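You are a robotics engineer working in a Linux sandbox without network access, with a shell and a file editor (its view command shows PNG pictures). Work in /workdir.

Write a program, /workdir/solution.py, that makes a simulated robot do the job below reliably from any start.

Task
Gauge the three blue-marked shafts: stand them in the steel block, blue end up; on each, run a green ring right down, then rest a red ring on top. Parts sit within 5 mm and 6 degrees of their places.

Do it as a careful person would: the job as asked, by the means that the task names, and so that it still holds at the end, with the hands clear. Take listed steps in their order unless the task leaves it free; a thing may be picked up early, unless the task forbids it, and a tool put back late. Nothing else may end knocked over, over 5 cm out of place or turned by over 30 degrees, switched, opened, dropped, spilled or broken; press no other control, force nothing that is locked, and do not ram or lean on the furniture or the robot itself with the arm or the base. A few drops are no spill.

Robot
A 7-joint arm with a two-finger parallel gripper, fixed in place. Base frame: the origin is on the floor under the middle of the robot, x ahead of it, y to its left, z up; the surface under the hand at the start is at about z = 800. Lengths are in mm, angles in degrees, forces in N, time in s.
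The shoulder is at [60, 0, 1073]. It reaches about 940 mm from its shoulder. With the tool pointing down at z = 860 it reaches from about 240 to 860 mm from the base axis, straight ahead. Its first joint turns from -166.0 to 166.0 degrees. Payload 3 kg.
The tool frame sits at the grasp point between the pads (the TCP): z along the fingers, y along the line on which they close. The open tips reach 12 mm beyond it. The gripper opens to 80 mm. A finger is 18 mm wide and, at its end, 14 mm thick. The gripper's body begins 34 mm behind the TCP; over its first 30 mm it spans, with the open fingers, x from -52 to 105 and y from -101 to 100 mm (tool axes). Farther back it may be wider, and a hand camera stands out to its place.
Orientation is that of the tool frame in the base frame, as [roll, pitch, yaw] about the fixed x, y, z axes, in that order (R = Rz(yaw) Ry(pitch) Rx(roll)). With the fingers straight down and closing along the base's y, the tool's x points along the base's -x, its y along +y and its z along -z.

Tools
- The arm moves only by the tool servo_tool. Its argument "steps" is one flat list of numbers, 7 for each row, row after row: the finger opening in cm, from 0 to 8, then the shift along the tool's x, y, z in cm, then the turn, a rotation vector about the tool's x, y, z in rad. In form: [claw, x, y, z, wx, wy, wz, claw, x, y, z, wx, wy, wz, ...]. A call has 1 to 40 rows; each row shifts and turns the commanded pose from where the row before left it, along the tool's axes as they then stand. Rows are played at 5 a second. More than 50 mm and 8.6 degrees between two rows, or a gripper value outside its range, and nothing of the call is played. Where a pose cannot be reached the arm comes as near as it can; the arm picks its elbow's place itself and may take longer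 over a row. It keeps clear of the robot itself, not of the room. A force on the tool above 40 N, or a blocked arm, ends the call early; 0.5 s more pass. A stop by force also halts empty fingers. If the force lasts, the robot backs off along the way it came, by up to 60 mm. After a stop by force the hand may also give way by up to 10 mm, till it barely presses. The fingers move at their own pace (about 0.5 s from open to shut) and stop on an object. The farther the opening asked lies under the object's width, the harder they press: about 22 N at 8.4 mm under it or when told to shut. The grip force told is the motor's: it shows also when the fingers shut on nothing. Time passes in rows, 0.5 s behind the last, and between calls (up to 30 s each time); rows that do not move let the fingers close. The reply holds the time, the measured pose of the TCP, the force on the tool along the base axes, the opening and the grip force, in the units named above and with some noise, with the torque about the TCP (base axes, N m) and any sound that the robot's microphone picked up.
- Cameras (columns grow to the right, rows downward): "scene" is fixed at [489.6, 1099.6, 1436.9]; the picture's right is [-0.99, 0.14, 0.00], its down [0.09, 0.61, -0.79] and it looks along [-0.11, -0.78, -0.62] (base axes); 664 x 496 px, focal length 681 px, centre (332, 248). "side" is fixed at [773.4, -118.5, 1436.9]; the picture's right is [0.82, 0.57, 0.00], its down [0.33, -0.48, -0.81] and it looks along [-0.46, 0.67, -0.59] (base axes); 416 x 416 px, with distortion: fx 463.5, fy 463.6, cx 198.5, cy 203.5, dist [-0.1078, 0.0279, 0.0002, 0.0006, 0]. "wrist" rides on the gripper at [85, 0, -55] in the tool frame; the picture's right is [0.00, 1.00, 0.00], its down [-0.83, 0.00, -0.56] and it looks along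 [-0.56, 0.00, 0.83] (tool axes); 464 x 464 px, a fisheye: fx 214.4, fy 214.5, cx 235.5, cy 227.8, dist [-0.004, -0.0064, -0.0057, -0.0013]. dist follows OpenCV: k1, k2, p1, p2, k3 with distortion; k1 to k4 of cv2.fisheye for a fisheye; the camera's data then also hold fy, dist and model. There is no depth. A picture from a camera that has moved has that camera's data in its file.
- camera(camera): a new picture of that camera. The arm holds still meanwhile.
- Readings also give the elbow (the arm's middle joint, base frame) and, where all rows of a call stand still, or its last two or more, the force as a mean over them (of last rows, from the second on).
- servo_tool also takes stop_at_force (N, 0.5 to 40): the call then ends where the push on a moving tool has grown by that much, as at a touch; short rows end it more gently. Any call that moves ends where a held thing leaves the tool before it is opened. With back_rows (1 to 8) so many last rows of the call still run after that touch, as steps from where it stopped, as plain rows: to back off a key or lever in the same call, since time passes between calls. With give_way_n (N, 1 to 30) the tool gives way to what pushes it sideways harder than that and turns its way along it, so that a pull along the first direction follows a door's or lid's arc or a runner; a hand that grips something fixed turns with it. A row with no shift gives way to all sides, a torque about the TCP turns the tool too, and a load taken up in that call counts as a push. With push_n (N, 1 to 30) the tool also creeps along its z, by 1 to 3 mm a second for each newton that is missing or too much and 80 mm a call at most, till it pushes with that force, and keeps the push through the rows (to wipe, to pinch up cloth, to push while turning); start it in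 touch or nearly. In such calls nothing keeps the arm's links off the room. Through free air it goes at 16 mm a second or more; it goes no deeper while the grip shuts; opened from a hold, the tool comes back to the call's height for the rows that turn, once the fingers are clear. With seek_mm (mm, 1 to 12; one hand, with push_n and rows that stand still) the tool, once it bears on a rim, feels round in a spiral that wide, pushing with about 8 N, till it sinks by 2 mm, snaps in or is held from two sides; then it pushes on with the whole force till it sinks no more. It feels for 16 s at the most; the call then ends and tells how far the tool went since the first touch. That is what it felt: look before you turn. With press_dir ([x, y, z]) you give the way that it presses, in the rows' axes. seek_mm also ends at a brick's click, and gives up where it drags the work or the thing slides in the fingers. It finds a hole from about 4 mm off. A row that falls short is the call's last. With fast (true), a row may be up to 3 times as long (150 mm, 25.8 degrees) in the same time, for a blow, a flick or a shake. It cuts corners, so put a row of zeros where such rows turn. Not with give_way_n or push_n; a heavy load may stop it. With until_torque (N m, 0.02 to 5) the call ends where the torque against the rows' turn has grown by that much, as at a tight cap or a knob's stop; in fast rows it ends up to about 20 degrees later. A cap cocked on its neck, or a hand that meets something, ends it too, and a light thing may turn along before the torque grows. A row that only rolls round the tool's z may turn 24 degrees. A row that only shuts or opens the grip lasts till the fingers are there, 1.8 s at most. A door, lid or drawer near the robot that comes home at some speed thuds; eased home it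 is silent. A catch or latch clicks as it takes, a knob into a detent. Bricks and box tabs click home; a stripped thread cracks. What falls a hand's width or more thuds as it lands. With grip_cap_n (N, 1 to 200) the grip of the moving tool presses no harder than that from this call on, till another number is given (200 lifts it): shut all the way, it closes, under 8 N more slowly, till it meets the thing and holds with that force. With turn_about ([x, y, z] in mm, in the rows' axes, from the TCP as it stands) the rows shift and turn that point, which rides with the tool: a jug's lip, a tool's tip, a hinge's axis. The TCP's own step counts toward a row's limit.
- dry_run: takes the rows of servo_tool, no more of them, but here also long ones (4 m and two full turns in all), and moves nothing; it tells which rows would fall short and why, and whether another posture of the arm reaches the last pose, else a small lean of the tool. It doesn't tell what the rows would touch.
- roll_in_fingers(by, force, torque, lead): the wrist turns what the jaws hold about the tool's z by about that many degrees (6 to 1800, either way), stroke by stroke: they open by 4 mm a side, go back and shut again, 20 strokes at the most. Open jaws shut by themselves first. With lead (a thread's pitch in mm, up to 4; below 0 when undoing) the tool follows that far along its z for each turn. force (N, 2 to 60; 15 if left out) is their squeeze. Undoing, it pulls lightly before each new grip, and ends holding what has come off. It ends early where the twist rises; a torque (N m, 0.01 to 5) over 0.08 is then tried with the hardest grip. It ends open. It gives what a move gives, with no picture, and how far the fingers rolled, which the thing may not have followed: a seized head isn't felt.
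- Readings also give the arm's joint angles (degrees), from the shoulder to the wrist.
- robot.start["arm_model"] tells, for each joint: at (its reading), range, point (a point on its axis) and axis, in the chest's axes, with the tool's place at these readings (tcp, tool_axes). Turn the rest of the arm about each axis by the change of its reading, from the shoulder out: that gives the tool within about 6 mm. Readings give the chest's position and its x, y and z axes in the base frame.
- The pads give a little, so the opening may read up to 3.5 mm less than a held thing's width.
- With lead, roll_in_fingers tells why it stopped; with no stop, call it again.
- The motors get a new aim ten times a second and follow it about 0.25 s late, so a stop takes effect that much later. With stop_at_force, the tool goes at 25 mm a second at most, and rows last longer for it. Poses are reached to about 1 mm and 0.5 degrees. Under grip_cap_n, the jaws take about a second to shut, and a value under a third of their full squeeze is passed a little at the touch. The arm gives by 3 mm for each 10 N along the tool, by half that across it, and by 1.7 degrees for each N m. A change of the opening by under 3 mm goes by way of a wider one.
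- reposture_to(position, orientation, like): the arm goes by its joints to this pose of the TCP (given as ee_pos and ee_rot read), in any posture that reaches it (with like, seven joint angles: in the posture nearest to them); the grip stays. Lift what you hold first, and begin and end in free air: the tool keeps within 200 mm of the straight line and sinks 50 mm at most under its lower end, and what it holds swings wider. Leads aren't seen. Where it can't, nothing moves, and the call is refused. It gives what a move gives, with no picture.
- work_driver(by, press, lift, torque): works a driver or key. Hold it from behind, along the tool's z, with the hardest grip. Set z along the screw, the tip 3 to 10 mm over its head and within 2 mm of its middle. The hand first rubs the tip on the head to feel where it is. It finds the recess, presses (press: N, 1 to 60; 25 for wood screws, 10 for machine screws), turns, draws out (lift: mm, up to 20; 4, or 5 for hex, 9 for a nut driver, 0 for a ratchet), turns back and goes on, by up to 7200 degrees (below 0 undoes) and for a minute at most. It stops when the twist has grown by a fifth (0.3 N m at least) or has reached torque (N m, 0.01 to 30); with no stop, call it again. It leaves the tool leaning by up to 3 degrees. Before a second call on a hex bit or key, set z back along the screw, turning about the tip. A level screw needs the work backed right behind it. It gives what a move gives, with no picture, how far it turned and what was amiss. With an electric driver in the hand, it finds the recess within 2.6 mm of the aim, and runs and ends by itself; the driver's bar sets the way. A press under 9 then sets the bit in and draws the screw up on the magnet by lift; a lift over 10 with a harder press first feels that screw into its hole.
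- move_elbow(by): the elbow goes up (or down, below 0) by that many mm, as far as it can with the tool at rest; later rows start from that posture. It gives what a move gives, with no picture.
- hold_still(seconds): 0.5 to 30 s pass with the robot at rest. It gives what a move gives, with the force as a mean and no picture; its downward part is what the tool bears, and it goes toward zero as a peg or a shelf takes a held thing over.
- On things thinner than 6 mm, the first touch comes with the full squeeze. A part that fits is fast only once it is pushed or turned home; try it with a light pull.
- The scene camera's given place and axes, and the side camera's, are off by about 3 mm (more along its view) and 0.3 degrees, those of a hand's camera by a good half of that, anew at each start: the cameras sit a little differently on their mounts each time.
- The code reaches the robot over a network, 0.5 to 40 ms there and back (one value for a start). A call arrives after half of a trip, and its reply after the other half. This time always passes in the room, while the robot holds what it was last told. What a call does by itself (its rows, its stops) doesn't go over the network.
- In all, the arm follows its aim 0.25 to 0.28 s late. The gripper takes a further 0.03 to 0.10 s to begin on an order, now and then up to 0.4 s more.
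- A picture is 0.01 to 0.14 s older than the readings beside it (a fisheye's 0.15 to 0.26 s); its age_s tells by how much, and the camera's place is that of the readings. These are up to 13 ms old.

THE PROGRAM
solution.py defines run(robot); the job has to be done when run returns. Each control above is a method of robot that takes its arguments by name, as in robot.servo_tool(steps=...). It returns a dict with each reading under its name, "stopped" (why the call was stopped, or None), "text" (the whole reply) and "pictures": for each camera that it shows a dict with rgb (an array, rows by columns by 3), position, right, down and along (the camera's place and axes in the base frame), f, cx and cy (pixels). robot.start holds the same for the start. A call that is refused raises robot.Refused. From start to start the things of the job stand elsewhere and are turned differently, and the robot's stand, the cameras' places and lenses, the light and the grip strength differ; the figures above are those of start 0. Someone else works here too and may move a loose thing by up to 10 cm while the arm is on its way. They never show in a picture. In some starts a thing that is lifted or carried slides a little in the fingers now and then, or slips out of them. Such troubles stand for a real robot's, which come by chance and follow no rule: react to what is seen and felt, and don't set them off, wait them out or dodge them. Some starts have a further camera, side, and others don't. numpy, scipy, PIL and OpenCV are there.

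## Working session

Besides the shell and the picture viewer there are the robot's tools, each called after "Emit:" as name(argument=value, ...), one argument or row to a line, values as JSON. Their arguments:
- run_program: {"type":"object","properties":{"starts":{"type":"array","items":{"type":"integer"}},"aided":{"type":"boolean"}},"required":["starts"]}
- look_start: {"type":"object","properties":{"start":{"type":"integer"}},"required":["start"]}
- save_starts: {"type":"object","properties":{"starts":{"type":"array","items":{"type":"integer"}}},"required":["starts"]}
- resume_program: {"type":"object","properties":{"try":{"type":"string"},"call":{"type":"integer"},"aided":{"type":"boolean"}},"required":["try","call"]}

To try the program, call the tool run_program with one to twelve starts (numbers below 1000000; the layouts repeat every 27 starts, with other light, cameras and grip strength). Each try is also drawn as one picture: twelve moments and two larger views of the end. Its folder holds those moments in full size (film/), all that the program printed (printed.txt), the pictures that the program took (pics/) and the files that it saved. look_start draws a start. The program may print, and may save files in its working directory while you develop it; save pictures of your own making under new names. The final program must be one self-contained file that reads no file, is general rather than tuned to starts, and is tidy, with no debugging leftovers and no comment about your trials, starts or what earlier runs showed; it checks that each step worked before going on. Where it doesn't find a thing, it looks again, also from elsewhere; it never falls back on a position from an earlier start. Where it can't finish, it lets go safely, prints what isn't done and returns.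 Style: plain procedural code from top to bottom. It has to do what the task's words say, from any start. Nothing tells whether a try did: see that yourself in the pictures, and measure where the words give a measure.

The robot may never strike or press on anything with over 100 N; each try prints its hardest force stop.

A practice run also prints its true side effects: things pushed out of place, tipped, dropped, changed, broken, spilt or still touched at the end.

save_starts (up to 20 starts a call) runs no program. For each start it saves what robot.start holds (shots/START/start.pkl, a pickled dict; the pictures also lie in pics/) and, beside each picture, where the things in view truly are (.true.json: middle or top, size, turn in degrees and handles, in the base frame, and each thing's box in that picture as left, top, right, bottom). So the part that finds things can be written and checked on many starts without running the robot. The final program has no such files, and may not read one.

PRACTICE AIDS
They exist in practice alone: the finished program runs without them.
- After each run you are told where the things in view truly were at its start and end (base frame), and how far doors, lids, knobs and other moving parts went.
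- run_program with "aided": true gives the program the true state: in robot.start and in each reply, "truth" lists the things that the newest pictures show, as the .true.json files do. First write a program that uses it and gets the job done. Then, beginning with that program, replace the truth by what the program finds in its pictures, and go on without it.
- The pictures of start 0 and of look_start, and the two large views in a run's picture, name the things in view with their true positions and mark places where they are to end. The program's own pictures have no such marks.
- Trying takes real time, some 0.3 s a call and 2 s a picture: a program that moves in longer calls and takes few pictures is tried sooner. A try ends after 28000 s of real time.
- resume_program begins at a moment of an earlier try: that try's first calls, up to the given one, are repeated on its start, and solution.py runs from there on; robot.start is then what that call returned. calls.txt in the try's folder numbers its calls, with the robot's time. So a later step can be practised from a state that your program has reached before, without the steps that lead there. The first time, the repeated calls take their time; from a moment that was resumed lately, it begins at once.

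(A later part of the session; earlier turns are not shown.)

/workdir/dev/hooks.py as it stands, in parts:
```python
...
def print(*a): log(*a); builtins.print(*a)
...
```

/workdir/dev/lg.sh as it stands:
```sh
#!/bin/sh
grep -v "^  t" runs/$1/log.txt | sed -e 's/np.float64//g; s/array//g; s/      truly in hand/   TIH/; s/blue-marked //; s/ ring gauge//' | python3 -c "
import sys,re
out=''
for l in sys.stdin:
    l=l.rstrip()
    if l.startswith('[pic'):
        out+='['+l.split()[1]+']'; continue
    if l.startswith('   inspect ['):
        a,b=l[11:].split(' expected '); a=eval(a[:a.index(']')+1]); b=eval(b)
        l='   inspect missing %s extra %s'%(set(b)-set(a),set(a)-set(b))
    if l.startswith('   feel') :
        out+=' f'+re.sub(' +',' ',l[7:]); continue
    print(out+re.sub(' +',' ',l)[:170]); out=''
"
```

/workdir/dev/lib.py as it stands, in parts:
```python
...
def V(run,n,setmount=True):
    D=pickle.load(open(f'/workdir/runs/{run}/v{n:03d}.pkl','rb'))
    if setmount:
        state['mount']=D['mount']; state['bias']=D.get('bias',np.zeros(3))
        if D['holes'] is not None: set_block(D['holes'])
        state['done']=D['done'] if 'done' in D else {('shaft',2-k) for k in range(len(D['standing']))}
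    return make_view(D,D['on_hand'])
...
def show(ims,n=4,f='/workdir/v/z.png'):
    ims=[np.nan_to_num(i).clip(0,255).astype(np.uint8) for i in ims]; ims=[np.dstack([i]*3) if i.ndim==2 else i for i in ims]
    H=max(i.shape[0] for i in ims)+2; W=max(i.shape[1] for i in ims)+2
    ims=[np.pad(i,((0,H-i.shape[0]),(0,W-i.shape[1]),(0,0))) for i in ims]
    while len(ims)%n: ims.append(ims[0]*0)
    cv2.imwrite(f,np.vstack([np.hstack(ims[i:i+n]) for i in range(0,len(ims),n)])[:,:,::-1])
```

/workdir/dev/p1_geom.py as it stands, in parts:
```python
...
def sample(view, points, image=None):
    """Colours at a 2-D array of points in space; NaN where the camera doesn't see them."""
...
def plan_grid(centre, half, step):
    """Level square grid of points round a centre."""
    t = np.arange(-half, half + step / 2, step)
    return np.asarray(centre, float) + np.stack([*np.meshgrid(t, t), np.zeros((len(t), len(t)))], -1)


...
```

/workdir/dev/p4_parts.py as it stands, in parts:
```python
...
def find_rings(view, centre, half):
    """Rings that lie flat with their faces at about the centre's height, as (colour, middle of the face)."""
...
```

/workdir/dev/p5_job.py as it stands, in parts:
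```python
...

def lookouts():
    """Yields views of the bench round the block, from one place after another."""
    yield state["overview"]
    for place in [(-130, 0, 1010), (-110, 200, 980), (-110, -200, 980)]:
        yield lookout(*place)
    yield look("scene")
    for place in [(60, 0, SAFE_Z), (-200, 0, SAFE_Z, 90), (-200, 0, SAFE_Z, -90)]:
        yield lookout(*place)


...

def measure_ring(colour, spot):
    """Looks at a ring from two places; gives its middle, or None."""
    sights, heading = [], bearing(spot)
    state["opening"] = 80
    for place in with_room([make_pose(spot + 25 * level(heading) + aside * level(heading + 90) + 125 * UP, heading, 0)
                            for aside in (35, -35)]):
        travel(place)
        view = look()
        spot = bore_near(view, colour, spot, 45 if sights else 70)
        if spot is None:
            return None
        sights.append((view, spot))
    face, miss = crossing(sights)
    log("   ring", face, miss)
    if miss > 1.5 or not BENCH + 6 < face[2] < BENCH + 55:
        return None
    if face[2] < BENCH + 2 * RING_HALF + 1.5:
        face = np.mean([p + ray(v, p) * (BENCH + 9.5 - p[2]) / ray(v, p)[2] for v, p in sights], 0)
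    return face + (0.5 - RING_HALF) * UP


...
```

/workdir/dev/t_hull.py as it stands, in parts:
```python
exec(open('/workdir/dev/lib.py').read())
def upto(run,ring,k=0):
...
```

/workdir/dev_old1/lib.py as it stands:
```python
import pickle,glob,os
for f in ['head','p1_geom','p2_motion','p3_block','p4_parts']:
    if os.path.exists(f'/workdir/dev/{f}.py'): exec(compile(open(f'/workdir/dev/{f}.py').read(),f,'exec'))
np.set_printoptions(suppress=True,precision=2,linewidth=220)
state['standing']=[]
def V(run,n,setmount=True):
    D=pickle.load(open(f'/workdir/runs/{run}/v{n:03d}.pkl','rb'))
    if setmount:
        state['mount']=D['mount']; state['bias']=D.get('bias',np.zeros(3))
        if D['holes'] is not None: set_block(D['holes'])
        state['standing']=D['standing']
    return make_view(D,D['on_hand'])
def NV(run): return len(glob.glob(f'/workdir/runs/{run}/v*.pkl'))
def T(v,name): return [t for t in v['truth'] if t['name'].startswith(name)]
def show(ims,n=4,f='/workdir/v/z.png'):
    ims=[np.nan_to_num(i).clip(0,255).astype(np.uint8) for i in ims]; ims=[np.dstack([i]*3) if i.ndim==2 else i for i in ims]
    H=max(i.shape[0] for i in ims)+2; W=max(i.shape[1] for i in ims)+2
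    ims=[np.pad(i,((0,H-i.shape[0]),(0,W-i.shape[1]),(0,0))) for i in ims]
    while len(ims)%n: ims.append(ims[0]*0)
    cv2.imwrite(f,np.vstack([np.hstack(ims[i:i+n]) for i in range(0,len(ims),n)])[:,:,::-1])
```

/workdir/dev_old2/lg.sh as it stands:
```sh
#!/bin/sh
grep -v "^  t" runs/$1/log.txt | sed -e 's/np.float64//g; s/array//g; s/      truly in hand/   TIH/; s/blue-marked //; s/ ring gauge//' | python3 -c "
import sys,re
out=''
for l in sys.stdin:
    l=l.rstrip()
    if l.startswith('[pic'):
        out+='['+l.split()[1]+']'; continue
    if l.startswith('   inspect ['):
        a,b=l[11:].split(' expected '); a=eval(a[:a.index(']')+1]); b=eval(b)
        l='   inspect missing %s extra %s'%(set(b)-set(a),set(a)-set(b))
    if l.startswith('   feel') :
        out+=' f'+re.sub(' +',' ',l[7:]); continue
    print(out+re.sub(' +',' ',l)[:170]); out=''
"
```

Emit:
run_program(
  starts=[68,69,70,71,72,73,74,75,76,77,79,80],
  aided=true,
)

```text
start 68: the program ran to its end; ended at 639 s after 280 calls; force stops 0; side effects: none; picture: runs/032_start68/film.png
truly, at the start (base frame, mm): blue-marked shaft middle [465.0, 426.0, 821.0], turned -45.0 degrees; blue-marked shaft middle [495.0, 453.0, 821.0], turned -45.0 degrees; blue-marked shaft middle [525.0, 479.0, 821.0], turned -45.0 degrees; green ring gauge middle [676.0, 435.0, 805.0], turned -65.0 degrees; green ring gauge middle [415.0, 666.0, 805.0], turned -33.0 degrees; green ring gauge middle [497.0, 691.0, 805.0], turned -52.0 degrees; red ring gauge middle [719.0, 377.0, 805.0], turned -35.0 degrees; red ring gauge middle [685.0, 273.0, 805.0], turned -27.0 degrees; red ring gauge middle [639.0, 362.0, 805.0], turned 129.0 degrees; stiff lot tag middle [202.0, 711.0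, 834.0], turned -45.0 degrees; tag stand middle [202.0, 711.0, 810.0], turned -45.0 degrees
truly, at the end (base frame, mm): blue-marked shaft middle [625.0, 503.0, 933.0], turned -95.0 degrees; blue-marked shaft middle [586.0, 543.0, 933.0], turned 52.0 degrees; blue-marked shaft middle [546.0, 583.0, 933.0], turned -2.0 degrees; green ring gauge middle [625.0, 503.0, 843.0], turned -55.0 degrees; green ring gauge middle [586.0, 543.0, 843.0], turned -60.0 degrees; green ring gauge middle [546.0, 583.0, 843.0], turned -95.0 degrees; red ring gauge middle [585.0, 543.0, 1050.0], turned -17.0 degrees; red ring gauge middle [546.0, 583.0, 1050.0], turned -23.0 degrees; red ring gauge middle [625.0, 503.0, 1050.0], turned 163.0 degrees; long shaft rest middle [495.0, 453.0, 811.0], turned -45.0 degrees; gauge block middle [585.0, 543.0, 819.0], turned -45.0 degrees; reject crate middle [643.0, 728.0, 837.0], turned -45.0 degrees; idle roller middle [835.0, 468.0, 850.0], turned to 0.0 degrees (shut 0.0, open 360.0); power key of the roller stand middle [815.0, 447.0, 821.0], slid to -0.0 (shut 0.0, open 2.0); notched comb middle [355.0, 741.0, 811.0], turned -45.0 degrees; driven roller middle [855.0, 487.0, 850.0], turned to 0.0 degrees (shut 0.0, open 360.0)
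truly, parts that move: idle roller turns from 0 (shut) to 360 (open) degrees: 0 at the start, 0 to 0 on the way, 0 at the end; power key of the roller stand slides from 0 (shut) to 2 (open) mm: -0 at the start, -0 to -0 on the way, -0 at the end; right bench drawer slides from 0 (shut) to 340 (open) mm: 0 at the start, 0 to 0 on the way, 0 at the end; driven roller turns from 0 (shut) to 360 (open) degrees: 0 at the start, 0 to 0 on the way, 0 at the end; digital scale tare button slides from 0 (shut) to 2 (open) mm: -0 at the start, -0 to -0 on the way, -0 at the end

start 69: the program ran to its end; ended at 575 s after 249 calls; force stops 1, the hardest at 40 N; side effects: none; picture: runs/032_start69/film.png
truly, at the start (base frame, mm): blue-marked shaft middle [492.0, 249.0, 821.0], turned -45.0 degrees; blue-marked shaft middle [522.0, 276.0, 821.0], turned -45.0 degrees; blue-marked shaft middle [551.0, 303.0, 821.0], turned -45.0 degrees; green ring gauge middle [303.0, 434.0, 805.0], turned 87.0 degrees; green ring gauge middle [482.0, 485.0, 805.0], turned -48.0 degrees; green ring gauge middle [434.0, 573.0, 805.0], turned 118.0 degrees; red ring gauge middle [718.0, 209.0, 805.0], turned 59.0 degrees; red ring gauge middle [675.0, 290.0, 805.0], turned 62.0 degrees; red ring gauge middle [769.0, 231.0, 805.0], turned -133.0 degrees
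truly, at the end (base frame, mm): blue-marked shaft middle [625.0, 362.0, 933.0], turned -134.0 degrees; blue-marked shaft middle [586.0, 402.0, 933.0], turned -6.0 degrees; blue-marked shaft middle [546.0, 441.0, 933.0], turned 133.0 degrees; green ring gauge middle [546.0, 442.0, 843.0], turned 54.0 degrees; green ring gauge middle [625.0, 362.0, 843.0], turned 34.0 degrees; green ring gauge middle [586.0, 402.0, 843.0], turned 144.0 degrees; red ring gauge middle [585.0, 402.0, 1050.0], turned 88.0 degrees; red ring gauge middle [625.0, 362.0, 1051.0], turned 69.0 degrees; red ring gauge middle [546.0, 441.0, 1050.0], turned -124.0 degrees; long shaft rest middle [522.0, 276.0, 811.0], turned -45.0 degrees; gauge block middle [585.0, 402.0, 819.0], turned -45.0 degrees; reject crate middle [643.0, 587.0, 837.0], turned -45.0 degrees; idle roller middle [835.0, 326.0, 850.0], turned to 0.0 degrees (shut 0.0, open 360.0); power key of the roller stand middle [815.0, 305.0, 821.0], slid to -0.0 (shut 0.0, open 2.0); notched comb middle [355.0, 600.0, 811.0], turned -45.0 degrees; driven roller middle [855.0, 345.0, 850.0], turned to 0.0 degrees (shut 0.0, open 360.0)
truly, parts that move: idle roller turns from 0 (shut) to 360 (open) degrees: 0 at the start, 0 to 0 on the way, 0 at the end; power key of the roller stand slides from 0 (shut) to 2 (open) mm: -0 at the start, -0 to -0 on the way, -0 at the end; driven roller turns from 0 (shut) to 360 (open) degrees: 0 at the start, 0 to 0 on the way, 0 at the end; digital scale tare button slides from 0 (shut) to 2 (open) mm: -0 at the start, -0 to -0 on the way, -0 at the end; right bench drawer slides from 0 (shut) to 340 (open) mm: 0 at the start, 0 to 0 on the way, 0 at the end

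start 70: the program ran to its end; ended at 1017 s after 419 calls; force stops 0; side effects: none; picture: runs/032_start70/film.png
truly, at the start (base frame, mm): blue-marked shaft middle [501.0, 390.0, 821.0], turned -45.0 degrees; blue-marked shaft middle [530.0, 417.0, 821.0], turned -45.0 degrees; blue-marked shaft middle [560.0, 444.0, 821.0], turned -45.0 degrees; green ring gauge middle [427.0, 661.0, 805.0], turned -176.0 degrees; green ring gauge middle [433.0, 573.0, 805.0], turned -155.0 degrees; green ring gauge middle [329.0, 583.0, 805.0], turned -97.0 degrees; red ring gauge middle [651.0, 235.0, 805.0], turned -136.0 degrees; red ring gauge middle [822.0, 348.0, 805.0], turned -61.0 degrees; red ring gauge middle [755.0, 338.0, 805.0], turned -53.0 degrees; stiff lot tag middle [237.0, 675.0, 834.0], turned -45.0 degrees; tag stand middle [237.0, 675.0, 810.0], turned -45.0 degrees
truly, at the end (base frame, mm): blue-marked shaft middle [660.0, 468.0, 933.0], turned -62.0 degrees; blue-marked shaft middle [621.0, 507.0, 933.0], turned -88.0 degrees; blue-marked shaft middle [581.0, 547.0, 933.0], turned -154.0 degrees; green ring gauge middle [621.0, 507.0, 843.0], turned 150.0 degrees; green ring gauge middle [660.0, 468.0, 843.0], turned -118.0 degrees; green ring gauge middle [581.0, 547.0, 843.0], turned -154.0 degrees; red ring gauge middle [660.0, 468.0, 1051.0], turned -95.0 degrees; red ring gauge middle [822.0, 348.0, 805.0], turned -61.0 degrees; red ring gauge middle [621.0, 508.0, 1051.0], turned -32.0 degrees; long shaft rest middle [531.0, 417.0, 811.0], turned -45.0 degrees; gauge block middle [621.0, 508.0, 819.0], turned -45.0 degrees; reject crate middle [679.0, 693.0, 837.0], turned -45.0 degrees; idle roller middle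 [871.0, 432.0, 850.0], turned to 0.0 degrees (shut 0.0, open 360.0); power key of the roller stand middle [850.0, 412.0, 821.0], slid to -0.0 (shut 0.0, open 2.0); notched comb middle [390.0, 706.0, 811.0], turned -45.0 degrees; driven roller middle [890.0, 451.0, 850.0], turned to 0.0 degrees (shut 0.0, open 360.0)
truly, parts that move: idle roller turns from 0 (shut) to 360 (open) degrees: 0 at the start, 0 to 0 on the way, 0 at the end; power key of the roller stand slides from 0 (shut) to 2 (open) mm: -0 at the start, -0 to -0 on the way, -0 at the end; right bench drawer slides from 0 (shut) to 340 (open) mm: 0 at the start, 0 to 0 on the way, 0 at the end; driven roller turns from 0 (shut) to 360 (open) degrees: 0 at the start, 0 to 0 on the way, 0 at the end
Setback: no loose red ring was found
Setback: no loose red ring was found
Setback: no loose red ring was found
Setback: no loose red ring was found
Setback: no loose red ring was found
Setback: no loose red ring was found
Not done: red ring at the left hole

start 71: the program ran to its end; ended at 590 s after 243 calls; force stops 0; side effects: none; picture: runs/032_start71/film.png
truly, at the start (base frame, mm): blue-marked shaft middle [518.0, -58.0, 821.0], turned -86.0 degrees; blue-marked shaft middle [558.0, -57.0, 821.0], turned -86.0 degrees; blue-marked shaft middle [598.0, -56.0, 821.0], turned -86.0 degrees; green ring gauge middle [692.0, 93.0, 805.0], turned 177.0 degrees; green ring gauge middle [616.0, 129.0, 805.0], turned 132.0 degrees; green ring gauge middle [676.0, 182.0, 805.0], turned 72.0 degrees; red ring gauge middle [714.0, -229.0, 805.0], turned 167.0 degrees; red ring gauge middle [657.0, -270.0, 805.0], turned 12.0 degrees; red ring gauge middle [589.0, -310.0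, 805.0], turned -136.0 degrees; long shaft rest middle [558.0, -57.0, 811.0], turned -86.0 degrees; gauge block middle [698.0, -80.0, 819.0], turned -90.0 degrees
truly, at the end (base frame, mm): blue-marked shaft middle [698.0, -136.0, 933.0], turned -175.0 degrees; blue-marked shaft middle [698.0, -80.0, 933.0], turned 65.0 degrees; blue-marked shaft middle [698.0, -24.0, 933.0], turned 176.0 degrees; green ring gauge middle [698.0, -136.0, 843.0], turned -127.0 degrees; green ring gauge middle [698.0, -80.0, 843.0], turned 121.0 degrees; green ring gauge middle [698.0, -24.0, 843.0], turned -20.0 degrees; red ring gauge middle [698.0, -24.0, 1050.0], turned 166.0 degrees; red ring gauge middle [698.0, -136.0, 1050.0], turned 54.0 degrees; red ring gauge middle [698.0, -80.0, 1051.0], turned -105.0 degrees; long shaft rest middle [558.0, -57.0, 811.0], turned -86.0 degrees; gauge block middle [698.0, -80.0, 819.0], turned -90.0 degrees; reject crate middle [870.0, 10.0, 837.0], turned -90.0 degrees; idle roller middle [822.0, -310.0, 850.0], turned to 0.0 degrees (shut 0.0, open 360.0); power key of the roller stand middle [792.0, -310.0, 821.0], slid to -0.0 (shut 0.0, open 2.0); notched comb middle [675.0, 223.0, 811.0], turned -90.0 degrees; driven roller middle [848.0, -310.0, 850.0], turned to 0.0 degrees (shut 0.0, open 360.0)
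truly, parts that move: idle roller turns from 0 (shut) to 360 (open) degrees: 0 at the start, 0 to 0 on the way, 0 at the end; power key of the roller stand slides from 0 (shut) to 2 (open) mm: -0 at the start, -0 to -0 on the way, -0 at the end; driven roller turns from 0 (shut) to 360 (open) degrees: 0 at the start, 0 to 0 on the way, 0 at the end; right bench drawer slides from 0 (shut) to 340 (open) mm: 0 at the start, 0 to 0 on the way, 0 at the end

start 72: the program ran to its end; ended at 602 s after 259 calls; force stops 0; side effects: none; picture: runs/032_start72/film.png
truly, at the start (base frame, mm): blue-marked shaft middle [336.0, 447.0, 821.0], turned -45.0 degrees; blue-marked shaft middle [366.0, 474.0, 821.0], turned -45.0 degrees; blue-marked shaft middle [395.0, 501.0, 821.0], turned -45.0 degrees; green ring gauge middle [370.0, 698.0, 805.0], turned -156.0 degrees; green ring gauge middle [434.0, 652.0, 805.0], turned 88.0 degrees; green ring gauge middle [224.0, 581.0, 805.0], turned 71.0 degrees; red ring gauge middle [513.0, 387.0, 805.0], turned 155.0 degrees; red ring gauge middle [547.0, 279.0, 805.0], turned -63.0 degrees; red ring gauge middle [687.0, 404.0, 805.0], turned 149.0 degrees; stiff lot tag middle [131.0, 711.0, 834.0], turned -45.0 degrees; tag stand middle [131.0, 711.0, 810.0], turned -45.0 degrees; long shaft rest middle [366.0, 474.0, 811.0], turned -45.0 degrees; notched comb middle [284.0, 741.0, 811.0], turned -45.0 degrees; notched comb middle [250.0, 768.0, 811.0], turned -45.0 degrees; notched comb middle [223.0, 802.0, 811.0], turned -45.0 degrees; notched comb middle [189.0, 829.0, 811.0], turned -45.0 degrees
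truly, at the end (base frame, mm): blue-marked shaft middle [554.0, 504.0, 933.0], turned 69.0 degrees; blue-marked shaft middle [514.0, 543.0, 933.0], turned -147.0 degrees; blue-marked shaft middle [475.0, 583.0, 933.0], turned -176.0 degrees; green ring gauge middle [554.0, 504.0, 843.0], turned -149.0 degrees; green ring gauge middle [474.0, 583.0, 843.0], turned 145.0 degrees; green ring gauge middle [514.0, 543.0, 843.0], turned 59.0 degrees; red ring gauge middle [555.0, 504.0, 1051.0], turned -178.0 degrees; red ring gauge middle [515.0, 543.0, 1050.0], turned -45.0 degrees; red ring gauge middle [474.0, 582.0, 1050.0], turned 145.0 degrees; long shaft rest middle [368.0, 476.0, 811.0], turned -45.0 degrees; gauge block middle [515.0, 543.0, 819.0], turned -45.0 degrees; reject crate middle [572.0, 729.0, 837.0], turned -45.0 degrees; idle roller middle [765.0, 468.0, 850.0], turned to 0.0 degrees (shut 0.0, open 360.0); power key of the roller stand middle [744.0, 447.0, 821.0], slid to -0.0 (shut 0.0, open 2.0); notched comb middle [284.0, 741.0, 811.0], turned -45.0 degrees; driven roller middle [784.0, 487.0, 850.0], turned to 0.0 degrees (shut 0.0, open 360.0)
truly, parts that move: idle roller turns from 0 (shut) to 360 (open) degrees: 0 at the start, 0 to 0 on the way, 0 at the end; power key of the roller stand slides from 0 (shut) to 2 (open) mm: -0 at the start, -0 to -0 on the way, -0 at the end; right bench drawer slides from 0 (shut) to 340 (open) mm: 0 at the start, 0 to 0 on the way, 0 at the end; driven roller turns from 0 (shut) to 360 (open) degrees: 0 at the start, 0 to 0 on the way, 0 at the end; digital scale tare button slides from 0 (shut) to 2 (open) mm: -0 at the start, -0 to -0 on the way, -0 at the end

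start 73: the program ran to its end; ended at 490 s after 216 calls; force stops 0; side effects: none; picture: runs/032_start73/film.png
truly, at the start (base frame, mm): blue-marked shaft middle [374.0, 391.0, 821.0], turned -38.0 degrees; blue-marked shaft middle [400.0, 421.0, 821.0], turned -38.0 degrees; blue-marked shaft middle [427.0, 451.0, 821.0], turned -38.0 degrees; green ring gauge middle [244.0, 548.0, 805.0], turned 132.0 degrees; green ring gauge middle [177.0, 567.0, 805.0], turned 90.0 degrees; green ring gauge middle [293.0, 640.0, 805.0], turned -40.0 degrees; red ring gauge middle [596.0, 302.0, 805.0], turned 76.0 degrees; red ring gauge middle [654.0, 360.0, 805.0], turned 152.0 degrees; red ring gauge middle [511.0, 275.0, 805.0], turned 23.0 degrees; long shaft rest middle [400.0, 421.0, 811.0], turned -38.0 degrees; stiff lot tag middle [95.0, 675.0, 834.0], turned -45.0 degrees
truly, at the end (base frame, mm): blue-marked shaft middle [519.0, 468.0, 933.0], turned 1.0 degrees; blue-marked shaft middle [479.0, 508.0, 933.0], turned 9.0 degrees; blue-marked shaft middle [440.0, 547.0, 933.0], turned -27.0 degrees; green ring gauge middle [480.0, 508.0, 843.0], turned 120.0 degrees; green ring gauge middle [440.0, 548.0, 843.0], turned 30.0 degrees; green ring gauge middle [519.0, 469.0, 843.0], turned -25.0 degrees; red ring gauge middle [440.0, 547.0, 1050.0], turned 74.0 degrees; red ring gauge middle [519.0, 469.0, 1050.0], turned -172.0 degrees; red ring gauge middle [479.0, 508.0, 1051.0], turned 39.0 degrees; long shaft rest middle [401.0, 421.0, 811.0], turned -38.0 degrees; gauge block middle [479.0, 508.0, 819.0], turned -45.0 degrees; reject crate middle [537.0, 693.0, 837.0], turned -45.0 degrees; idle roller middle [729.0, 433.0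, 850.0], turned to 0.0 degrees (shut 0.0, open 360.0); power key of the roller stand middle [708.0, 412.0, 821.0], slid to -0.0 (shut 0.0, open 2.0); notched comb middle [249.0, 706.0, 811.0], turned -45.0 degrees; driven roller middle [748.0, 452.0, 850.0], turned to 0.0 degrees (shut 0.0, open 360.0)
truly, parts that move: idle roller turns from 0 (shut) to 360 (open) degrees: 0 at the start, 0 to 0 on the way, 0 at the end; power key of the roller stand slides from 0 (shut) to 2 (open) mm: -0 at the start, -0 to -0 on the way, -0 at the end; right bench drawer slides from 0 (shut) to 340 (open) mm: 0 at the start, 0 to 0 on the way, 0 at the end; driven roller turns from 0 (shut) to 360 (open) degrees: 0 at the start, 0 to 0 on the way, 0 at the end; digital scale tare button slides from 0 (shut) to 2 (open) mm: -0 at the start, -0 to -0 on the way, -0 at the end

start 74: the program ran to its end; ended at 608 s after 268 calls; force stops 0; side effects: none; picture: runs/032_start74/film.png
truly, at the start (base frame, mm): blue-marked shaft middle [489.0, 402.0, 821.0], turned -36.0 degrees; blue-marked shaft middle [514.0, 434.0, 821.0], turned -36.0 degrees; blue-marked shaft middle [540.0, 465.0, 821.0], turned -36.0 degrees; green ring gauge middle [531.0, 640.0, 805.0], turned -59.0 degrees; green ring gauge middle [374.0, 556.0, 805.0], turned 166.0 degrees; green ring gauge middle [435.0, 693.0, 805.0], turned 47.0 degrees; red ring gauge middle [811.0, 310.0, 805.0], turned 62.0 degrees; red ring gauge middle [714.0, 368.0, 805.0], turned 53.0 degrees; red ring gauge middle [682.0, 223.0, 805.0], turned 65.0 degrees; stiff lot tag middle [237.0, 675.0, 834.0], turned -45.0 degrees; tag stand middle [237.0, 675.0, 810.0], turned -45.0 degrees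; notched comb middle [356.0, 733.0, 811.0], turned -45.0 degrees; notched comb middle [390.0, 706.0, 811.0], turned -45.0 degrees; notched comb middle [329.0, 767.0, 811.0], turned -45.0 degrees
truly, at the end (base frame, mm): blue-marked shaft middle [660.0, 468.0, 933.0], turned -139.0 degrees; blue-marked shaft middle [621.0, 508.0, 933.0], turned 85.0 degrees; blue-marked shaft middle [581.0, 548.0, 933.0], turned 0.0 degrees; green ring gauge middle [660.0, 468.0, 843.0], turned 4.0 degrees; green ring gauge middle [621.0, 508.0, 843.0], turned 150.0 degrees; green ring gauge middle [581.0, 548.0, 843.0], turned -35.0 degrees; red ring gauge middle [582.0, 548.0, 1050.0], turned 78.0 degrees; red ring gauge middle [660.0, 468.0, 1051.0], turned 90.0 degrees; red ring gauge middle [621.0, 508.0, 1050.0], turned 91.0 degrees; long shaft rest middle [515.0, 434.0, 811.0], turned -36.0 degrees; gauge block middle [621.0, 508.0, 819.0], turned -45.0 degrees; reject crate middle [679.0, 693.0, 837.0], turned -45.0 degrees; idle roller middle [871.0, 433.0, 850.0], turned to 0.0 degrees (shut 0.0, open 360.0); power key of the roller stand middle [850.0, 412.0, 821.0], slid to -0.0 (shut 0.0, open 2.0); notched comb middle [390.0, 706.0, 811.0], turned -45.0 degrees; driven roller middle [890.0, 452.0, 850.0], turned to 0.0 degrees (shut 0.0, open 360.0)
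truly, parts that move: idle roller turns from 0 (shut) to 360 (open) degrees: 0 at the start, 0 to 0 on the way, 0 at the end; power key of the roller stand slides from 0 (shut) to 2 (open) mm: -0 at the start, -0 to -0 on the way, -0 at the end; right bench drawer slides from 0 (shut) to 340 (open) mm: 0 at the start, 0 to 0 on the way, 0 at the end; driven roller turns from 0 (shut) to 360 (open) degrees: 0 at the start, 0 to 0 on the way, 0 at the end

start 75: the program ran to its end; ended at 587 s after 241 calls; force stops 0; side effects: none; picture: runs/032_start75/film.png
truly, at the start (base frame, mm): blue-marked shaft middle [337.0, 420.0, 821.0], turned -47.0 degrees; blue-marked shaft middle [367.0, 446.0, 821.0], turned -47.0 degrees; blue-marked shaft middle [398.0, 472.0, 821.0], turned -47.0 degrees; green ring gauge middle [541.0, 358.0, 805.0], turned 22.0 degrees; green ring gauge middle [240.0, 569.0, 805.0], turned 9.0 degrees; green ring gauge middle [217.0, 645.0, 805.0], turned -176.0 degrees; red ring gauge middle [534.0, 438.0, 805.0], turned -27.0 degrees; red ring gauge middle [592.0, 294.0, 805.0], turned -8.0 degrees; red ring gauge middle [465.0, 305.0, 805.0], turned 76.0 degrees; long shaft rest middle [367.0, 446.0, 811.0], turned -47.0 degrees; gauge block middle [444.0, 543.0, 819.0], turned -45.0 degrees; notched comb middle [214.0, 741.0, 811.0], turned -45.0 degrees; stiff lot tag middle [60.0, 711.0, 834.0], turned -45.0 degrees; tag stand middle [60.0, 711.0, 810.0], turned -45.0 degrees; notched comb middle [180.0, 768.0, 811.0], turned -45.0 degrees
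truly, at the end (base frame, mm): blue-marked shaft middle [484.0, 504.0, 933.0], turned 61.0 degrees; blue-marked shaft middle [444.0, 543.0, 933.0], turned -112.0 degrees; blue-marked shaft middle [404.0, 582.0, 933.0], turned -127.0 degrees; green ring gauge middle [444.0, 543.0, 843.0], turned 30.0 degrees; green ring gauge middle [484.0, 504.0, 843.0], turned 24.0 degrees; green ring gauge middle [404.0, 582.0, 843.0], turned 115.0 degrees; red ring gauge middle [444.0, 544.0, 1050.0], turned 8.0 degrees; red ring gauge middle [405.0, 583.0, 1050.0], turned -9.0 degrees; red ring gauge middle [483.0, 504.0, 1050.0], turned 108.0 degrees; long shaft rest middle [367.0, 446.0, 811.0], turned -47.0 degrees; gauge block middle [444.0, 543.0, 819.0], turned -45.0 degrees; reject crate middle [502.0, 728.0, 837.0], turned -45.0 degrees; idle roller middle [694.0, 468.0, 850.0], turned to 0.0 degrees (shut 0.0, open 360.0); power key of the roller stand middle [673.0, 447.0, 821.0], slid to -0.0 (shut 0.0, open 2.0); notched comb middle [214.0, 741.0, 811.0], turned -45.0 degrees; driven roller middle [713.0, 487.0, 850.0], turned to 0.0 degrees (shut 0.0, open 360.0)
truly, parts that move: idle roller turns from 0 (shut) to 360 (open) degrees: 0 at the start, 0 to 0 on the way, 0 at the end; power key of the roller stand slides from 0 (shut) to 2 (open) mm: -0 at the start, -0 to -0 on the way, -0 at the end; right bench drawer slides from 0 (shut) to 340 (open) mm: 0 at the start, 0 to 0 on the way, 0 at the end; driven roller turns from 0 (shut) to 360 (open) degrees: 0 at the start, 0 to 0 on the way, 0 at the end

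start 76: the program ran to its end; ended at 681 s after 301 calls; force stops 0; side effects: none; picture: runs/032_start76/film.png
truly, at the start (base frame, mm): blue-marked shaft middle [359.0, 543.0, 821.0], turned -52.0 degrees; blue-marked shaft middle [392.0, 566.0, 821.0], turned -52.0 degrees; blue-marked shaft middle [424.0, 589.0, 821.0], turned -52.0 degrees; green ring gauge middle [213.0, 664.0, 805.0], turned -24.0 degrees; green ring gauge middle [287.0, 726.0, 805.0], turned 175.0 degrees; green ring gauge middle [355.0, 807.0, 805.0], turned 74.0 degrees; red ring gauge middle [523.0, 447.0, 805.0], turned 22.0 degrees; red ring gauge middle [608.0, 489.0, 805.0], turned 83.0 degrees; red ring gauge middle [538.0, 366.0, 805.0], turned -1.0 degrees; long shaft rest middle [392.0, 566.0, 811.0], turned -52.0 degrees; gauge block middle [515.0, 614.0, 819.0], turned -45.0 degrees
truly, at the end (base frame, mm): blue-marked shaft middle [554.0, 574.0, 933.0], turned -137.0 degrees; blue-marked shaft middle [515.0, 614.0, 933.0], turned 88.0 degrees; blue-marked shaft middle [475.0, 653.0, 933.0], turned 168.0 degrees; green ring gauge middle [515.0, 614.0, 843.0], turned -60.0 degrees; green ring gauge middle [554.0, 574.0, 843.0], turned -175.0 degrees; green ring gauge middle [475.0, 653.0, 843.0], turned 15.0 degrees; red ring gauge middle [555.0, 574.0, 1050.0], turned 36.0 degrees; red ring gauge middle [515.0, 615.0, 1050.0], turned 89.0 degrees; red ring gauge middle [476.0, 654.0, 1050.0], turned -8.0 degrees; long shaft rest middle [391.0, 566.0, 811.0], turned -52.0 degrees; gauge block middle [515.0, 614.0, 819.0], turned -45.0 degrees; reject crate middle [573.0, 799.0, 837.0], turned -45.0 degrees; idle roller middle [765.0,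 538.0, 850.0], turned to 0.0 degrees (shut 0.0, open 360.0); power key of the roller stand middle [744.0, 518.0, 821.0], slid to -0.0 (shut 0.0, open 2.0); notched comb middle [284.0, 812.0, 811.0], turned -45.0 degrees; driven roller middle [784.0, 558.0, 850.0], turned to 0.0 degrees (shut 0.0, open 360.0)
truly, parts that move: power key of the roller stand slides from 0 (shut) to 2 (open) mm: -0 at the start, -0 to -0 on the way, -0 at the end; idle roller turns from 0 (shut) to 360 (open) degrees: 0 at the start, 0 to 0 on the way, 0 at the end; driven roller turns from 0 (shut) to 360 (open) degrees: 0 at the start, 0 to 0 on the way, 0 at the end; right bench drawer slides from 0 (shut) to 340 (open) mm: 0 at the start, 0 to 0 on the way, 0 at the end
Setback: no loose green ring was found

start 77: the program ran to its end; ended at 574 s after 248 calls; force stops 0; side effects: none; picture: runs/032_start77/film.png
truly, at the start (base frame, mm): blue-marked shaft middle [393.0, 355.0, 821.0], turned -41.0 degrees; blue-marked shaft middle [421.0, 384.0, 821.0], turned -41.0 degrees; blue-marked shaft middle [449.0, 413.0, 821.0], turned -41.0 degrees; green ring gauge middle [289.0, 526.0, 805.0], turned 41.0 degrees; green ring gauge middle [358.0, 483.0, 805.0], turned 132.0 degrees; green ring gauge middle [365.0, 611.0, 805.0], turned -57.0 degrees; red ring gauge middle [618.0, 340.0, 805.0], turned -5.0 degrees; red ring gauge middle [641.0, 231.0, 805.0], turned 168.0 degrees; red ring gauge middle [666.0, 302.0, 805.0], turned -149.0 degrees; long shaft rest middle [421.0, 384.0, 811.0], turned -41.0 degrees; gauge block middle [515.0, 472.0, 819.0], turned -45.0 degrees
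truly, at the end (base frame, mm): blue-marked shaft middle [554.0, 433.0, 933.0], turned 127.0 degrees; blue-marked shaft middle [515.0, 472.0, 933.0], turned 86.0 degrees; blue-marked shaft middle [475.0, 512.0, 933.0], turned 36.0 degrees; green ring gauge middle [515.0, 473.0, 843.0], turned 30.0 degrees; green ring gauge middle [475.0, 512.0, 843.0], turned 175.0 degrees; green ring gauge middle [554.0, 433.0, 843.0], turned -25.0 degrees; red ring gauge middle [514.0, 472.0, 1050.0], turned 27.0 degrees; red ring gauge middle [475.0, 512.0, 1050.0], turned 174.0 degrees; red ring gauge middle [554.0, 434.0, 1050.0], turned -110.0 degrees; long shaft rest middle [421.0, 384.0, 811.0], turned -41.0 degrees; gauge block middle [515.0, 472.0, 819.0], turned -45.0 degrees; reject crate middle [573.0, 658.0, 837.0], turned -45.0 degrees; idle roller middle [765.0, 397.0, 850.0], turned to 0.0 degrees (shut 0.0, open 360.0); power key of the roller stand middle [744.0, 376.0, 821.0], slid to -0.0 (shut 0.0, open 2.0); notched comb middle [284.0, 670.0, 811.0], turned -45.0 degrees; driven roller middle [784.0, 416.0, 850.0], turned to 0.0 degrees (shut 0.0, open 360.0)
truly, parts that move: idle roller turns from 0 (shut) to 360 (open) degrees: 0 at the start, 0 to 0 on the way, 0 at the end; power key of the roller stand slides from 0 (shut) to 2 (open) mm: -0 at the start, -0 to -0 on the way, -0 at the end; driven roller turns from 0 (shut) to 360 (open) degrees: 0 at the start, 0 to 0 on the way, 0 at the end; right bench drawer slides from 0 (shut) to 340 (open) mm: 0 at the start, 0 to 0 on the way, 0 at the end
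Setback: something is in the way of the hand

start 79: the program ran to its end; ended at 635 s after 268 calls; force stops 0; side effects: none; picture: runs/032_start79/film.png
truly, at the start (base frame, mm): blue-marked shaft middle [378.0, 460.0, 821.0], turned -52.0 degrees; blue-marked shaft middle [411.0, 483.0, 821.0], turned -52.0 degrees; blue-marked shaft middle [444.0, 506.0, 821.0], turned -52.0 degrees; green ring gauge middle [453.0, 595.0, 805.0], turned 43.0 degrees; green ring gauge middle [392.0, 685.0, 805.0], turned -34.0 degrees; green ring gauge middle [341.0, 657.0, 805.0], turned 32.0 degrees; red ring gauge middle [311.0, 562.0, 805.0], turned -3.0 degrees; red ring gauge middle [710.0, 395.0, 805.0], turned -108.0 degrees; red ring gauge middle [651.0, 426.0, 805.0], turned 138.0 degrees; stiff lot tag middle [166.0, 675.0, 834.0], turned -45.0 degrees; tag stand middle [166.0, 675.0, 810.0], turned -45.0 degrees; long shaft rest middle [411.0, 483.0, 811.0], turned -52.0 degrees; notched comb middle [320.0, 706.0, 811.0], turned -45.0 degrees; notched comb middle [286.0, 733.0, 811.0], turned -45.0 degrees; notched comb middle [259.0, 767.0, 811.0], turned -45.0 degrees; notched comb middle [225.0, 793.0, 811.0], turned -45.0 degrees
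truly, at the end (base frame, mm): blue-marked shaft middle [590.0, 468.0, 933.0], turned -114.0 degrees; blue-marked shaft middle [550.0, 508.0, 933.0], turned 39.0 degrees; blue-marked shaft middle [511.0, 547.0, 933.0], turned -56.0 degrees; green ring gauge middle [590.0, 468.0, 843.0], turned 125.0 degrees; green ring gauge middle [550.0, 508.0, 843.0], turned -30.0 degrees; green ring gauge middle [511.0, 548.0, 843.0], turned -65.0 degrees; red ring gauge middle [550.0, 508.0, 1051.0], turned -50.0 degrees; red ring gauge middle [511.0, 547.0, 1051.0], turned -136.0 degrees; red ring gauge middle [590.0, 468.0, 1050.0], turned 104.0 degrees; long shaft rest middle [410.0, 483.0, 811.0], turned -53.0 degrees; gauge block middle [550.0, 508.0, 819.0], turned -45.0 degrees; reject crate middle [608.0, 693.0, 837.0], turned -45.0 degrees; idle roller middle [800.0, 432.0, 850.0], turned to 0.0 degrees (shut 0.0, open 360.0); power key of the roller stand middle [779.0, 412.0, 821.0], slid to -0.0 (shut 0.0, open 2.0); notched comb middle [320.0, 706.0, 811.0], turned -45.0 degrees; driven roller middle [819.0, 451.0, 850.0], turned to 0.0 degrees (shut 0.0, open 360.0)
truly, parts that move: idle roller turns from 0 (shut) to 360 (open) degrees: 0 at the start, 0 to 0 on the way, 0 at the end; power key of the roller stand slides from 0 (shut) to 2 (open) mm: -0 at the start, -0 to -0 on the way, -0 at the end; right bench drawer slides from 0 (shut) to 340 (open) mm: 0 at the start, 0 to 0 on the way, 0 at the end; driven roller turns from 0 (shut) to 360 (open) degrees: 0 at the start, 0 to 0 on the way, 0 at the end; digital scale tare button slides from 0 (shut) to 2 (open) mm: -0 at the start, -0 to -0 on the way, -0 at the end

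start 80: the program ran to its end; ended at 666 s after 281 calls; force stops 0; side effects: none; picture: runs/032_start80/film.png
truly, at the start (base frame, mm): blue-marked shaft middle [317.0, 361.0, 821.0], turned -57.0 degrees; blue-marked shaft middle [352.0, 381.0, 821.0], turned -57.0 degrees; blue-marked shaft middle [387.0, 401.0, 821.0], turned -57.0 degrees; green ring gauge middle [257.0, 549.0, 805.0], turned -138.0 degrees; green ring gauge middle [120.0, 527.0, 805.0], turned 9.0 degrees; green ring gauge middle [295.0, 637.0, 805.0], turned -96.0 degrees; red ring gauge middle [509.0, 226.0, 805.0], turned -46.0 degrees; red ring gauge middle [357.0, 607.0, 805.0], turned 85.0 degrees; red ring gauge middle [531.0, 358.0, 805.0], turned -3.0 degrees; long shaft rest middle [352.0, 381.0, 811.0], turned -57.0 degrees; gauge block middle [444.0, 473.0, 819.0], turned -45.0 degrees; notched comb middle [213.0, 670.0, 811.0], turned -45.0 degrees; stiff lot tag middle [60.0, 640.0, 834.0], turned -45.0 degrees; tag stand middle [60.0, 640.0, 810.0], turned -45.0 degrees; notched comb middle [179.0, 697.0, 811.0], turned -45.0 degrees
truly, at the end (base frame, mm): blue-marked shaft middle [483.0, 433.0, 933.0], turned 124.0 degrees; blue-marked shaft middle [444.0, 472.0, 933.0], turned -129.0 degrees; blue-marked shaft middle [404.0, 512.0, 933.0], turned -40.0 degrees; green ring gauge middle [483.0, 433.0, 843.0], turned -115.0 degrees; green ring gauge middle [404.0, 512.0, 843.0], turned -64.0 degrees; green ring gauge middle [444.0, 472.0, 843.0], turned -118.0 degrees; red ring gauge middle [444.0, 472.0, 1051.0], turned -25.0 degrees; red ring gauge middle [404.0, 512.0, 1050.0], turned 62.0 degrees; red ring gauge middle [484.0,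 433.0, 1050.0], turned 27.0 degrees; long shaft rest middle [350.0, 380.0, 811.0], turned -57.0 degrees; gauge block middle [444.0, 473.0, 819.0], turned -45.0 degrees; reject crate middle [502.0, 658.0, 837.0], turned -45.0 degrees; idle roller middle [694.0, 397.0, 850.0], turned to 0.0 degrees (shut 0.0, open 360.0); power key of the roller stand middle [673.0, 376.0, 821.0], slid to -0.0 (shut 0.0, open 2.0); notched comb middle [213.0, 670.0, 811.0], turned -45.0 degrees; driven roller middle [713.0, 416.0, 850.0], turned to 0.0 degrees (shut 0.0, open 360.0)
truly, parts that move: idle roller turns from 0 (shut) to 360 (open) degrees: 0 at the start, 0 to 0 on the way, 0 at the end; power key of the roller stand slides from 0 (shut) to 2 (open) mm: -0 at the start, -0 to -0 on the way, -0 at the end; right bench drawer slides from 0 (shut) to 340 (open) mm: 0 at the start, 0 to 0 on the way, 0 at the end; driven roller turns from 0 (shut) to 360 (open) degrees: 0 at the start, 0 to 0 on the way, 0 at the end
```

```bash
cd /workdir; N=4 python3 dev/odd.py '032*' | cut -c1-230; grep -n -B3 -A3 "40 N\|above\|force on the tool rose\|too high" runs/032_start69/log.txt | cut -c1-200 | head -20
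```

```text
032_start68 s2TT:12 s1:1 s0:2 g0:1 g1:1 g2:2 r0:2 r1:1 r2:1 | ease 1 aside 2 costs [0, 20, 0, 0, 0, 0, 0, 0] let [33, 34, 34]
      t82 c29 shift<lower_to<set_aside<make_room [609.1 290.7 814.3 25.7 4.8] gap 31.2 [49, 35, -21, 113, 23, 29, -13] stopped in row 7: the force on the tool changed by as much a 
032_start69 s2:1 s1:3 s0T:6 g0:2 g1:2 g2:2 r0:1 r1:1 r2:2 | ease 1 aside 1 costs [0, 0, 0, 0, 2, 0, 0] let [33, 37, 33]
      t76 c30 shift<set_fingers<set_aside<make_room [377.7 524.8 813.2 79.7 5.2] gap 42.4 [45, 32, 12, 116, -10, 27, -15] stopped in row 1: the force on the tool passed its limit at [('stops so far', '1, the hardest
032_start70 s2:1 s1:1 s0:1 g0:1 g1:1 g2:2 r0:1 r1:1 r2:0 r2:0 r2:0 r2:0 r2:0 r2:0 | ease 2 aside 0 costs [0, 0, 0, 0, 0] let [34, 35, 33]
     Setback: no loose red ring was found
     Setback: no loose red ring was found
     Setback: no loose red ring was found
     Setback: no loose red ring was found
032_start71 s2:1 s1:1 s0:1 g0:1 g1:1 g2:4 r0:1 r1:4 r2:1 | ease 3 aside 1 costs [0, 0, 0, 5, 0, 0, 0] let [34, 38, 29]
      t88 c29 shift<lower_to<set_aside<make_room [ 673.9 -347.9 814.4 -27.5 -0.1] gap 31.0 [-15, 48, -17, 87, 17, 47, -11] stopped in row 7: the force on the tool changed by as much a 
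      t362 c143 follow<run_down<place_ring<gauge_shafts [693.6 -79.3 882.6 0.3 50.1] gap 32.0 [-30, 34, 23, 131, 0, -33, -17] 'row 30 (row 30: joint 6 at its end (1 is at the shoulder); short by 5.0 mm and 0.0 degre
032_start72 s2:1 s1:1 s0:1 g0:2 g1:1 g2:1 r0:1 r1:1 r2:1 | ease 1 aside 2 costs [0, 8, 0, 0, 0, 0, 0, 0] let [34, 34, 33]
      t140 c50 shift<lower_to<set_aside<make_room [210.1 649.9 818.1 -32.8 -36.2] gap 30.3 [85, 41, -17, 100, 67, 50, 56] stopped in row 7: the force on the tool changed by as much a 
032_start73 s2:1 s1:1 s0:1 g0:1 g1:2 g2:1 r0:1 r1:1 r2:1 | ease 2 aside 0 costs [0, 0, 0, 0, 0, 0] let [35, 34, 34]
032_start74 s2:2 s1:1 s0:1 g0:4 g1:1 g2:2 r0:1 r1:1 r2:1 | ease 1 aside 2 costs [1, 0, 0, 0, 33, 0, 0, 0] let [33, 35, 29]
032_start75 s2:1 s1:1 s0:1 g0:1 g1:2 g2:1 r0:4 r1:1 r2:1 | ease 1 aside 1 costs [0, 0, 0, 0, 0, 0, 0] let [35, 33, 34]
032_start76 s2:1 s1:1 s0:1 g0:2 g1:1 g2:0 g2:1 r0:1 r1:1 r2:1 | ease 1 aside 1 costs [0, 0, 0, 26, 0, 0, 0] let [33, 34, 30]
     Setback: no loose green ring was found
032_start77 s2:2 s1:1 s0:1 g0:1 g1:1 g2:1 r0:1 r1:1 r2:1 | ease 2 aside 1 costs [2, 0, 0, 0, 0, 0, 0, 0] let [35, 37, 35]
      t51 c22 shift<lower_to<take<take_ring [357.5 483.1 825.1 123.2 0. ] gap 42.0 [62, 26, -3, 123, 3, 30, -67] stopped in row 5: the force on the tool changed by as much a 
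     Setback: something is in the way of the hand
      t111 c41 shift<lower_to<set_aside<make_room [545.4 245.9 813.4 24.5 -0.2] gap 30.5 [43, 26, -15, 127, 13, 28, -7] stopped in row 7: the force on the tool changed by as much a 
      t378 c156 follow<run_down<place_ring<gauge_shafts [509.9 468.3 880.5 44.7 49.7] gap 31.1 [51, 33, -5, 129, 0, -32, 4] 'row 30 (row 30: joint 6 at its end (1 is at the shoulder); short by 4.0 mm and 0.0 degrees
032_start79 s2:2 s1:1 s0T:5 g0:1 g1:1 g2:2 r0:1 r1:1 r2:1 | ease 3 aside 2 costs [1, 2, 4, 0, 0, 0, 0, 0] let [34, 34, 35]
        inspect missing set() extra set() set() {('green', 0): np.float64(1064.6543815908112)}
032_start80 s2T:5 s1:1 s0T:5 g0:1 g1:2 g2:4 r0:1 r1:1 r2:1 | ease 3 aside 2 costs [6, 0, 0, 0, 0, 0, 0, 0] let [34, 33, 38]
        inspect missing {('green', 0)} extra set() set() {}
34-  t69 c27 follow<glide<travel<set_aside [378.7 528.3 923.3  79.2   4.9] F [-0.5, -0.4, -0.1] gap 31.5 [42, 21, 16, 115, -7, 39, -15]  
35-  t74 c28 follow<lower_to<set_aside<make_room [374.9 523.9 827.9  79.6   5.2] F [0.4, 0.1, -0.3] gap 31.5 [44, 31, 14, 117, -10, 28, -14]  
36-  t76 c29 shift<lower_to<set_aside<make_room [377.8 524.8 814.2  79.7   5.2] F [-0.7, 0.1, 1.7] gap 31.5 [45, 32, 12, 116, -10, 27, -15]  
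37:  t76 c30 shift<set_fingers<set_aside<make_room [377.7 524.8 813.2  79.7   5.2] F [1.2, -0.6, 0.4] gap 42.4 [45, 32, 12, 116, -10, 27, -15] stopped in row 1: the force on the tool passed its limit 
38:  t78 c31 follow<rise<set_aside<make_room [377.  523.7 834.9  79.7   5.3] F [0.2, 0.3, -1.0] gap 42.4 [45, 30, 13, 117, -9, 28, -15]  [('stops so far', '1, the hardest at 40 N')]
39:  t81 c32 follow<glide<rise<set_aside [ 377.6  525.9 1094.    79.7    5.3] F [0.5, 0.8, 0.1] gap 42.4 [40, 8, 18, 106, 0, 60, -20]  [('stops so far', '1, the hardest at 40 N')]
40:  t84 c33 follow<glide<travel<lookout [ 494.9  309.4 1008.2   45.1    0.1] F [1.0, 0.0, 0.0] gap 79.6 [28, 1, 7, 126, 0, 51, -9]  [('stops so far', '1, the hardest at 40 N')]
41-[pic 11 wrist lookout]
42:  t87 c35 follow<glide<travel<lookout [ 502.3  317.3 1096.6   44.9   -0.3] F [0.0, 0.2, 0.2] gap 79.6 [27, -1, 7, 116, 0, 65, -9]  [('stops so far', '1, the hardest at 40 N')]
43-[pic 12 wrist lookout]
44-   inspect missing set() extra set() {0, 1, 2} {}
45-== step shaft 2
46:  t92 c37 follow<glide<travel<measure_shaft [461.8 289.3 941.9 135.  -20. ] F [0.1, 0.1, -0.7] gap 79.6 [29, 2, 10, 137, -30, 42, -71]  [('stops so far', '1, the hardest at 40 N')]
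47-[pic 13 wrist measure_shaft]
48:  t94 c39 follow<glide<travel<measure_shaft [514.6 338.7 940.6 135.  -20. ] F [-0.5, 0.6, 0.4] gap 79.6 [30, 13, 11, 122, -31, 47, -71]  [('stops so far', '1, the hardest at 40 N')]
49-[pic 14 wrist measure_shaft]
50-   shaft [481.43 371.84 821.35] 0.041673978178329296 [135.42   0.84] 0.6613288
51:  t96 c41 follow<glide<travel<pick_shaft [553.4 300.1 893.1 135.3 -33.8] F [-0.1, 0.2, -0.5] gap 23.8 [36, 20, 2, 121, -50, 46, -58]  [('stops so far', '1, the hardest at 40 N')]
52-[pic 15 wrist pick_shaft]
53:  t100 c43 follow<lower_to<take<pick_shaft [551.4 303.1 834.5 134.8 -34.4] F [-1.2, 0.3, -0.2] gap 23.8 [37, 27, 0, 119, -55, 43, -51]  [('stops so far', '1, the hardest at 40 N')]
```

```bash
cd /workdir && sh dev/lg.sh 032_start70 | grep -A7 "step red 2" | head -12 | cut -c1-200; python3 - <<'EOF'
exec(open('/workdir/dev/lib.py').read())
ims=[]
for run,spot,ns in [('032_start70',(822,348),range(58,80))]:
  for n in ns:
    v=V(run,n)
    if v['who'] not in('lookout','lookouts','measure_ring'): continue
    face=np.array([*spot,810.]); im=np.nan_to_num(sample(v,plan_grid(face,45,0.5)))
    r=[(c,s.round().tolist()) for c,s in find_rings(v,face,30)]
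    print(n,v['who'],v['p'].round(),r); ims.append(cv2.putText(im.copy(),str(n),(3,15),0,.5,(255,255,0)))
show(ims[:16],8)
EOF
```

```text
== step red 2
[84][85][86][87][88][89][90][91][92][93][94][95][96][97]Setback: no loose red ring was found
[98] inspect missing set() extra set() set() {}
== step red 2
[99][100][101][102][103][104][105][106][107][108][109][110][111]Setback: no loose red ring was found
[112] inspect missing set() extra set() set() {}
== step red 2
[113][114][115][116][117][118][119][120][121][122][123][124][125][126]Setback: no loose red ring was found
[127] inspect missing set() extra set() set() {}
== step red 2
[128][129][130][131][132][133][134][135][136][137][138][139][140]Setback: no loose red ring was found
[141] inspect missing set() extra set() set() {}
59 lookout [ 535.  423. 1096.] []
60 measure_ring [754. 352. 935.] [('red', [822.0, 347.0, 810.0])]
61 measure_ring [783. 291. 934.] [('red', [821.0, 347.0, 810.0])]
62 lookout [ 529.  417. 1010.] []
63 measure_ring [753. 352. 936.] [('red', [822.0, 347.0, 810.0])]
64 measure_ring [784. 291. 934.] [('red', [821.0, 347.0, 810.0])]
65 lookout [402. 570. 980.] []
66 lookout [685. 291. 979.] [('red', [821.0, 346.0, 810.0])]
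67 measure_ring [755. 350. 934.] [('red', [821.0, 347.0, 810.0])]
68 measure_ring [754. 353. 935.] [('red', [821.0, 347.0, 810.0])]
69 lookouts [754. 353. 935.] [('red', [825.0, 343.0, 810.0])]
70 measure_ring [759. 347. 935.] [('red', [821.0, 347.0, 810.0])]
71 measure_ring [757. 348. 935.] [('red', [821.0, 348.0, 810.0])]
72 lookout [ 612.  502. 1096.] [('red', [822.0, 347.0, 810.0])]
73 measure_ring [447. 675. 935.] []
74 measure_ring [756. 351. 933.] [('red', [822.0, 347.0, 810.0])]
75 measure_ring [754. 354. 935.] [('red', [821.0, 347.0, 810.0])]
76 measure_ring [782. 292. 936.] [('red', [821.0, 347.0, 810.0])]
77 lookout [ 480.  367. 1095.] []
78 measure_ring [753. 354. 935.] [('red', [821.0, 347.0, 810.0])]
79 measure_ring [783. 293. 935.] [('red', [821.0, 347.0, 810.0])]
```

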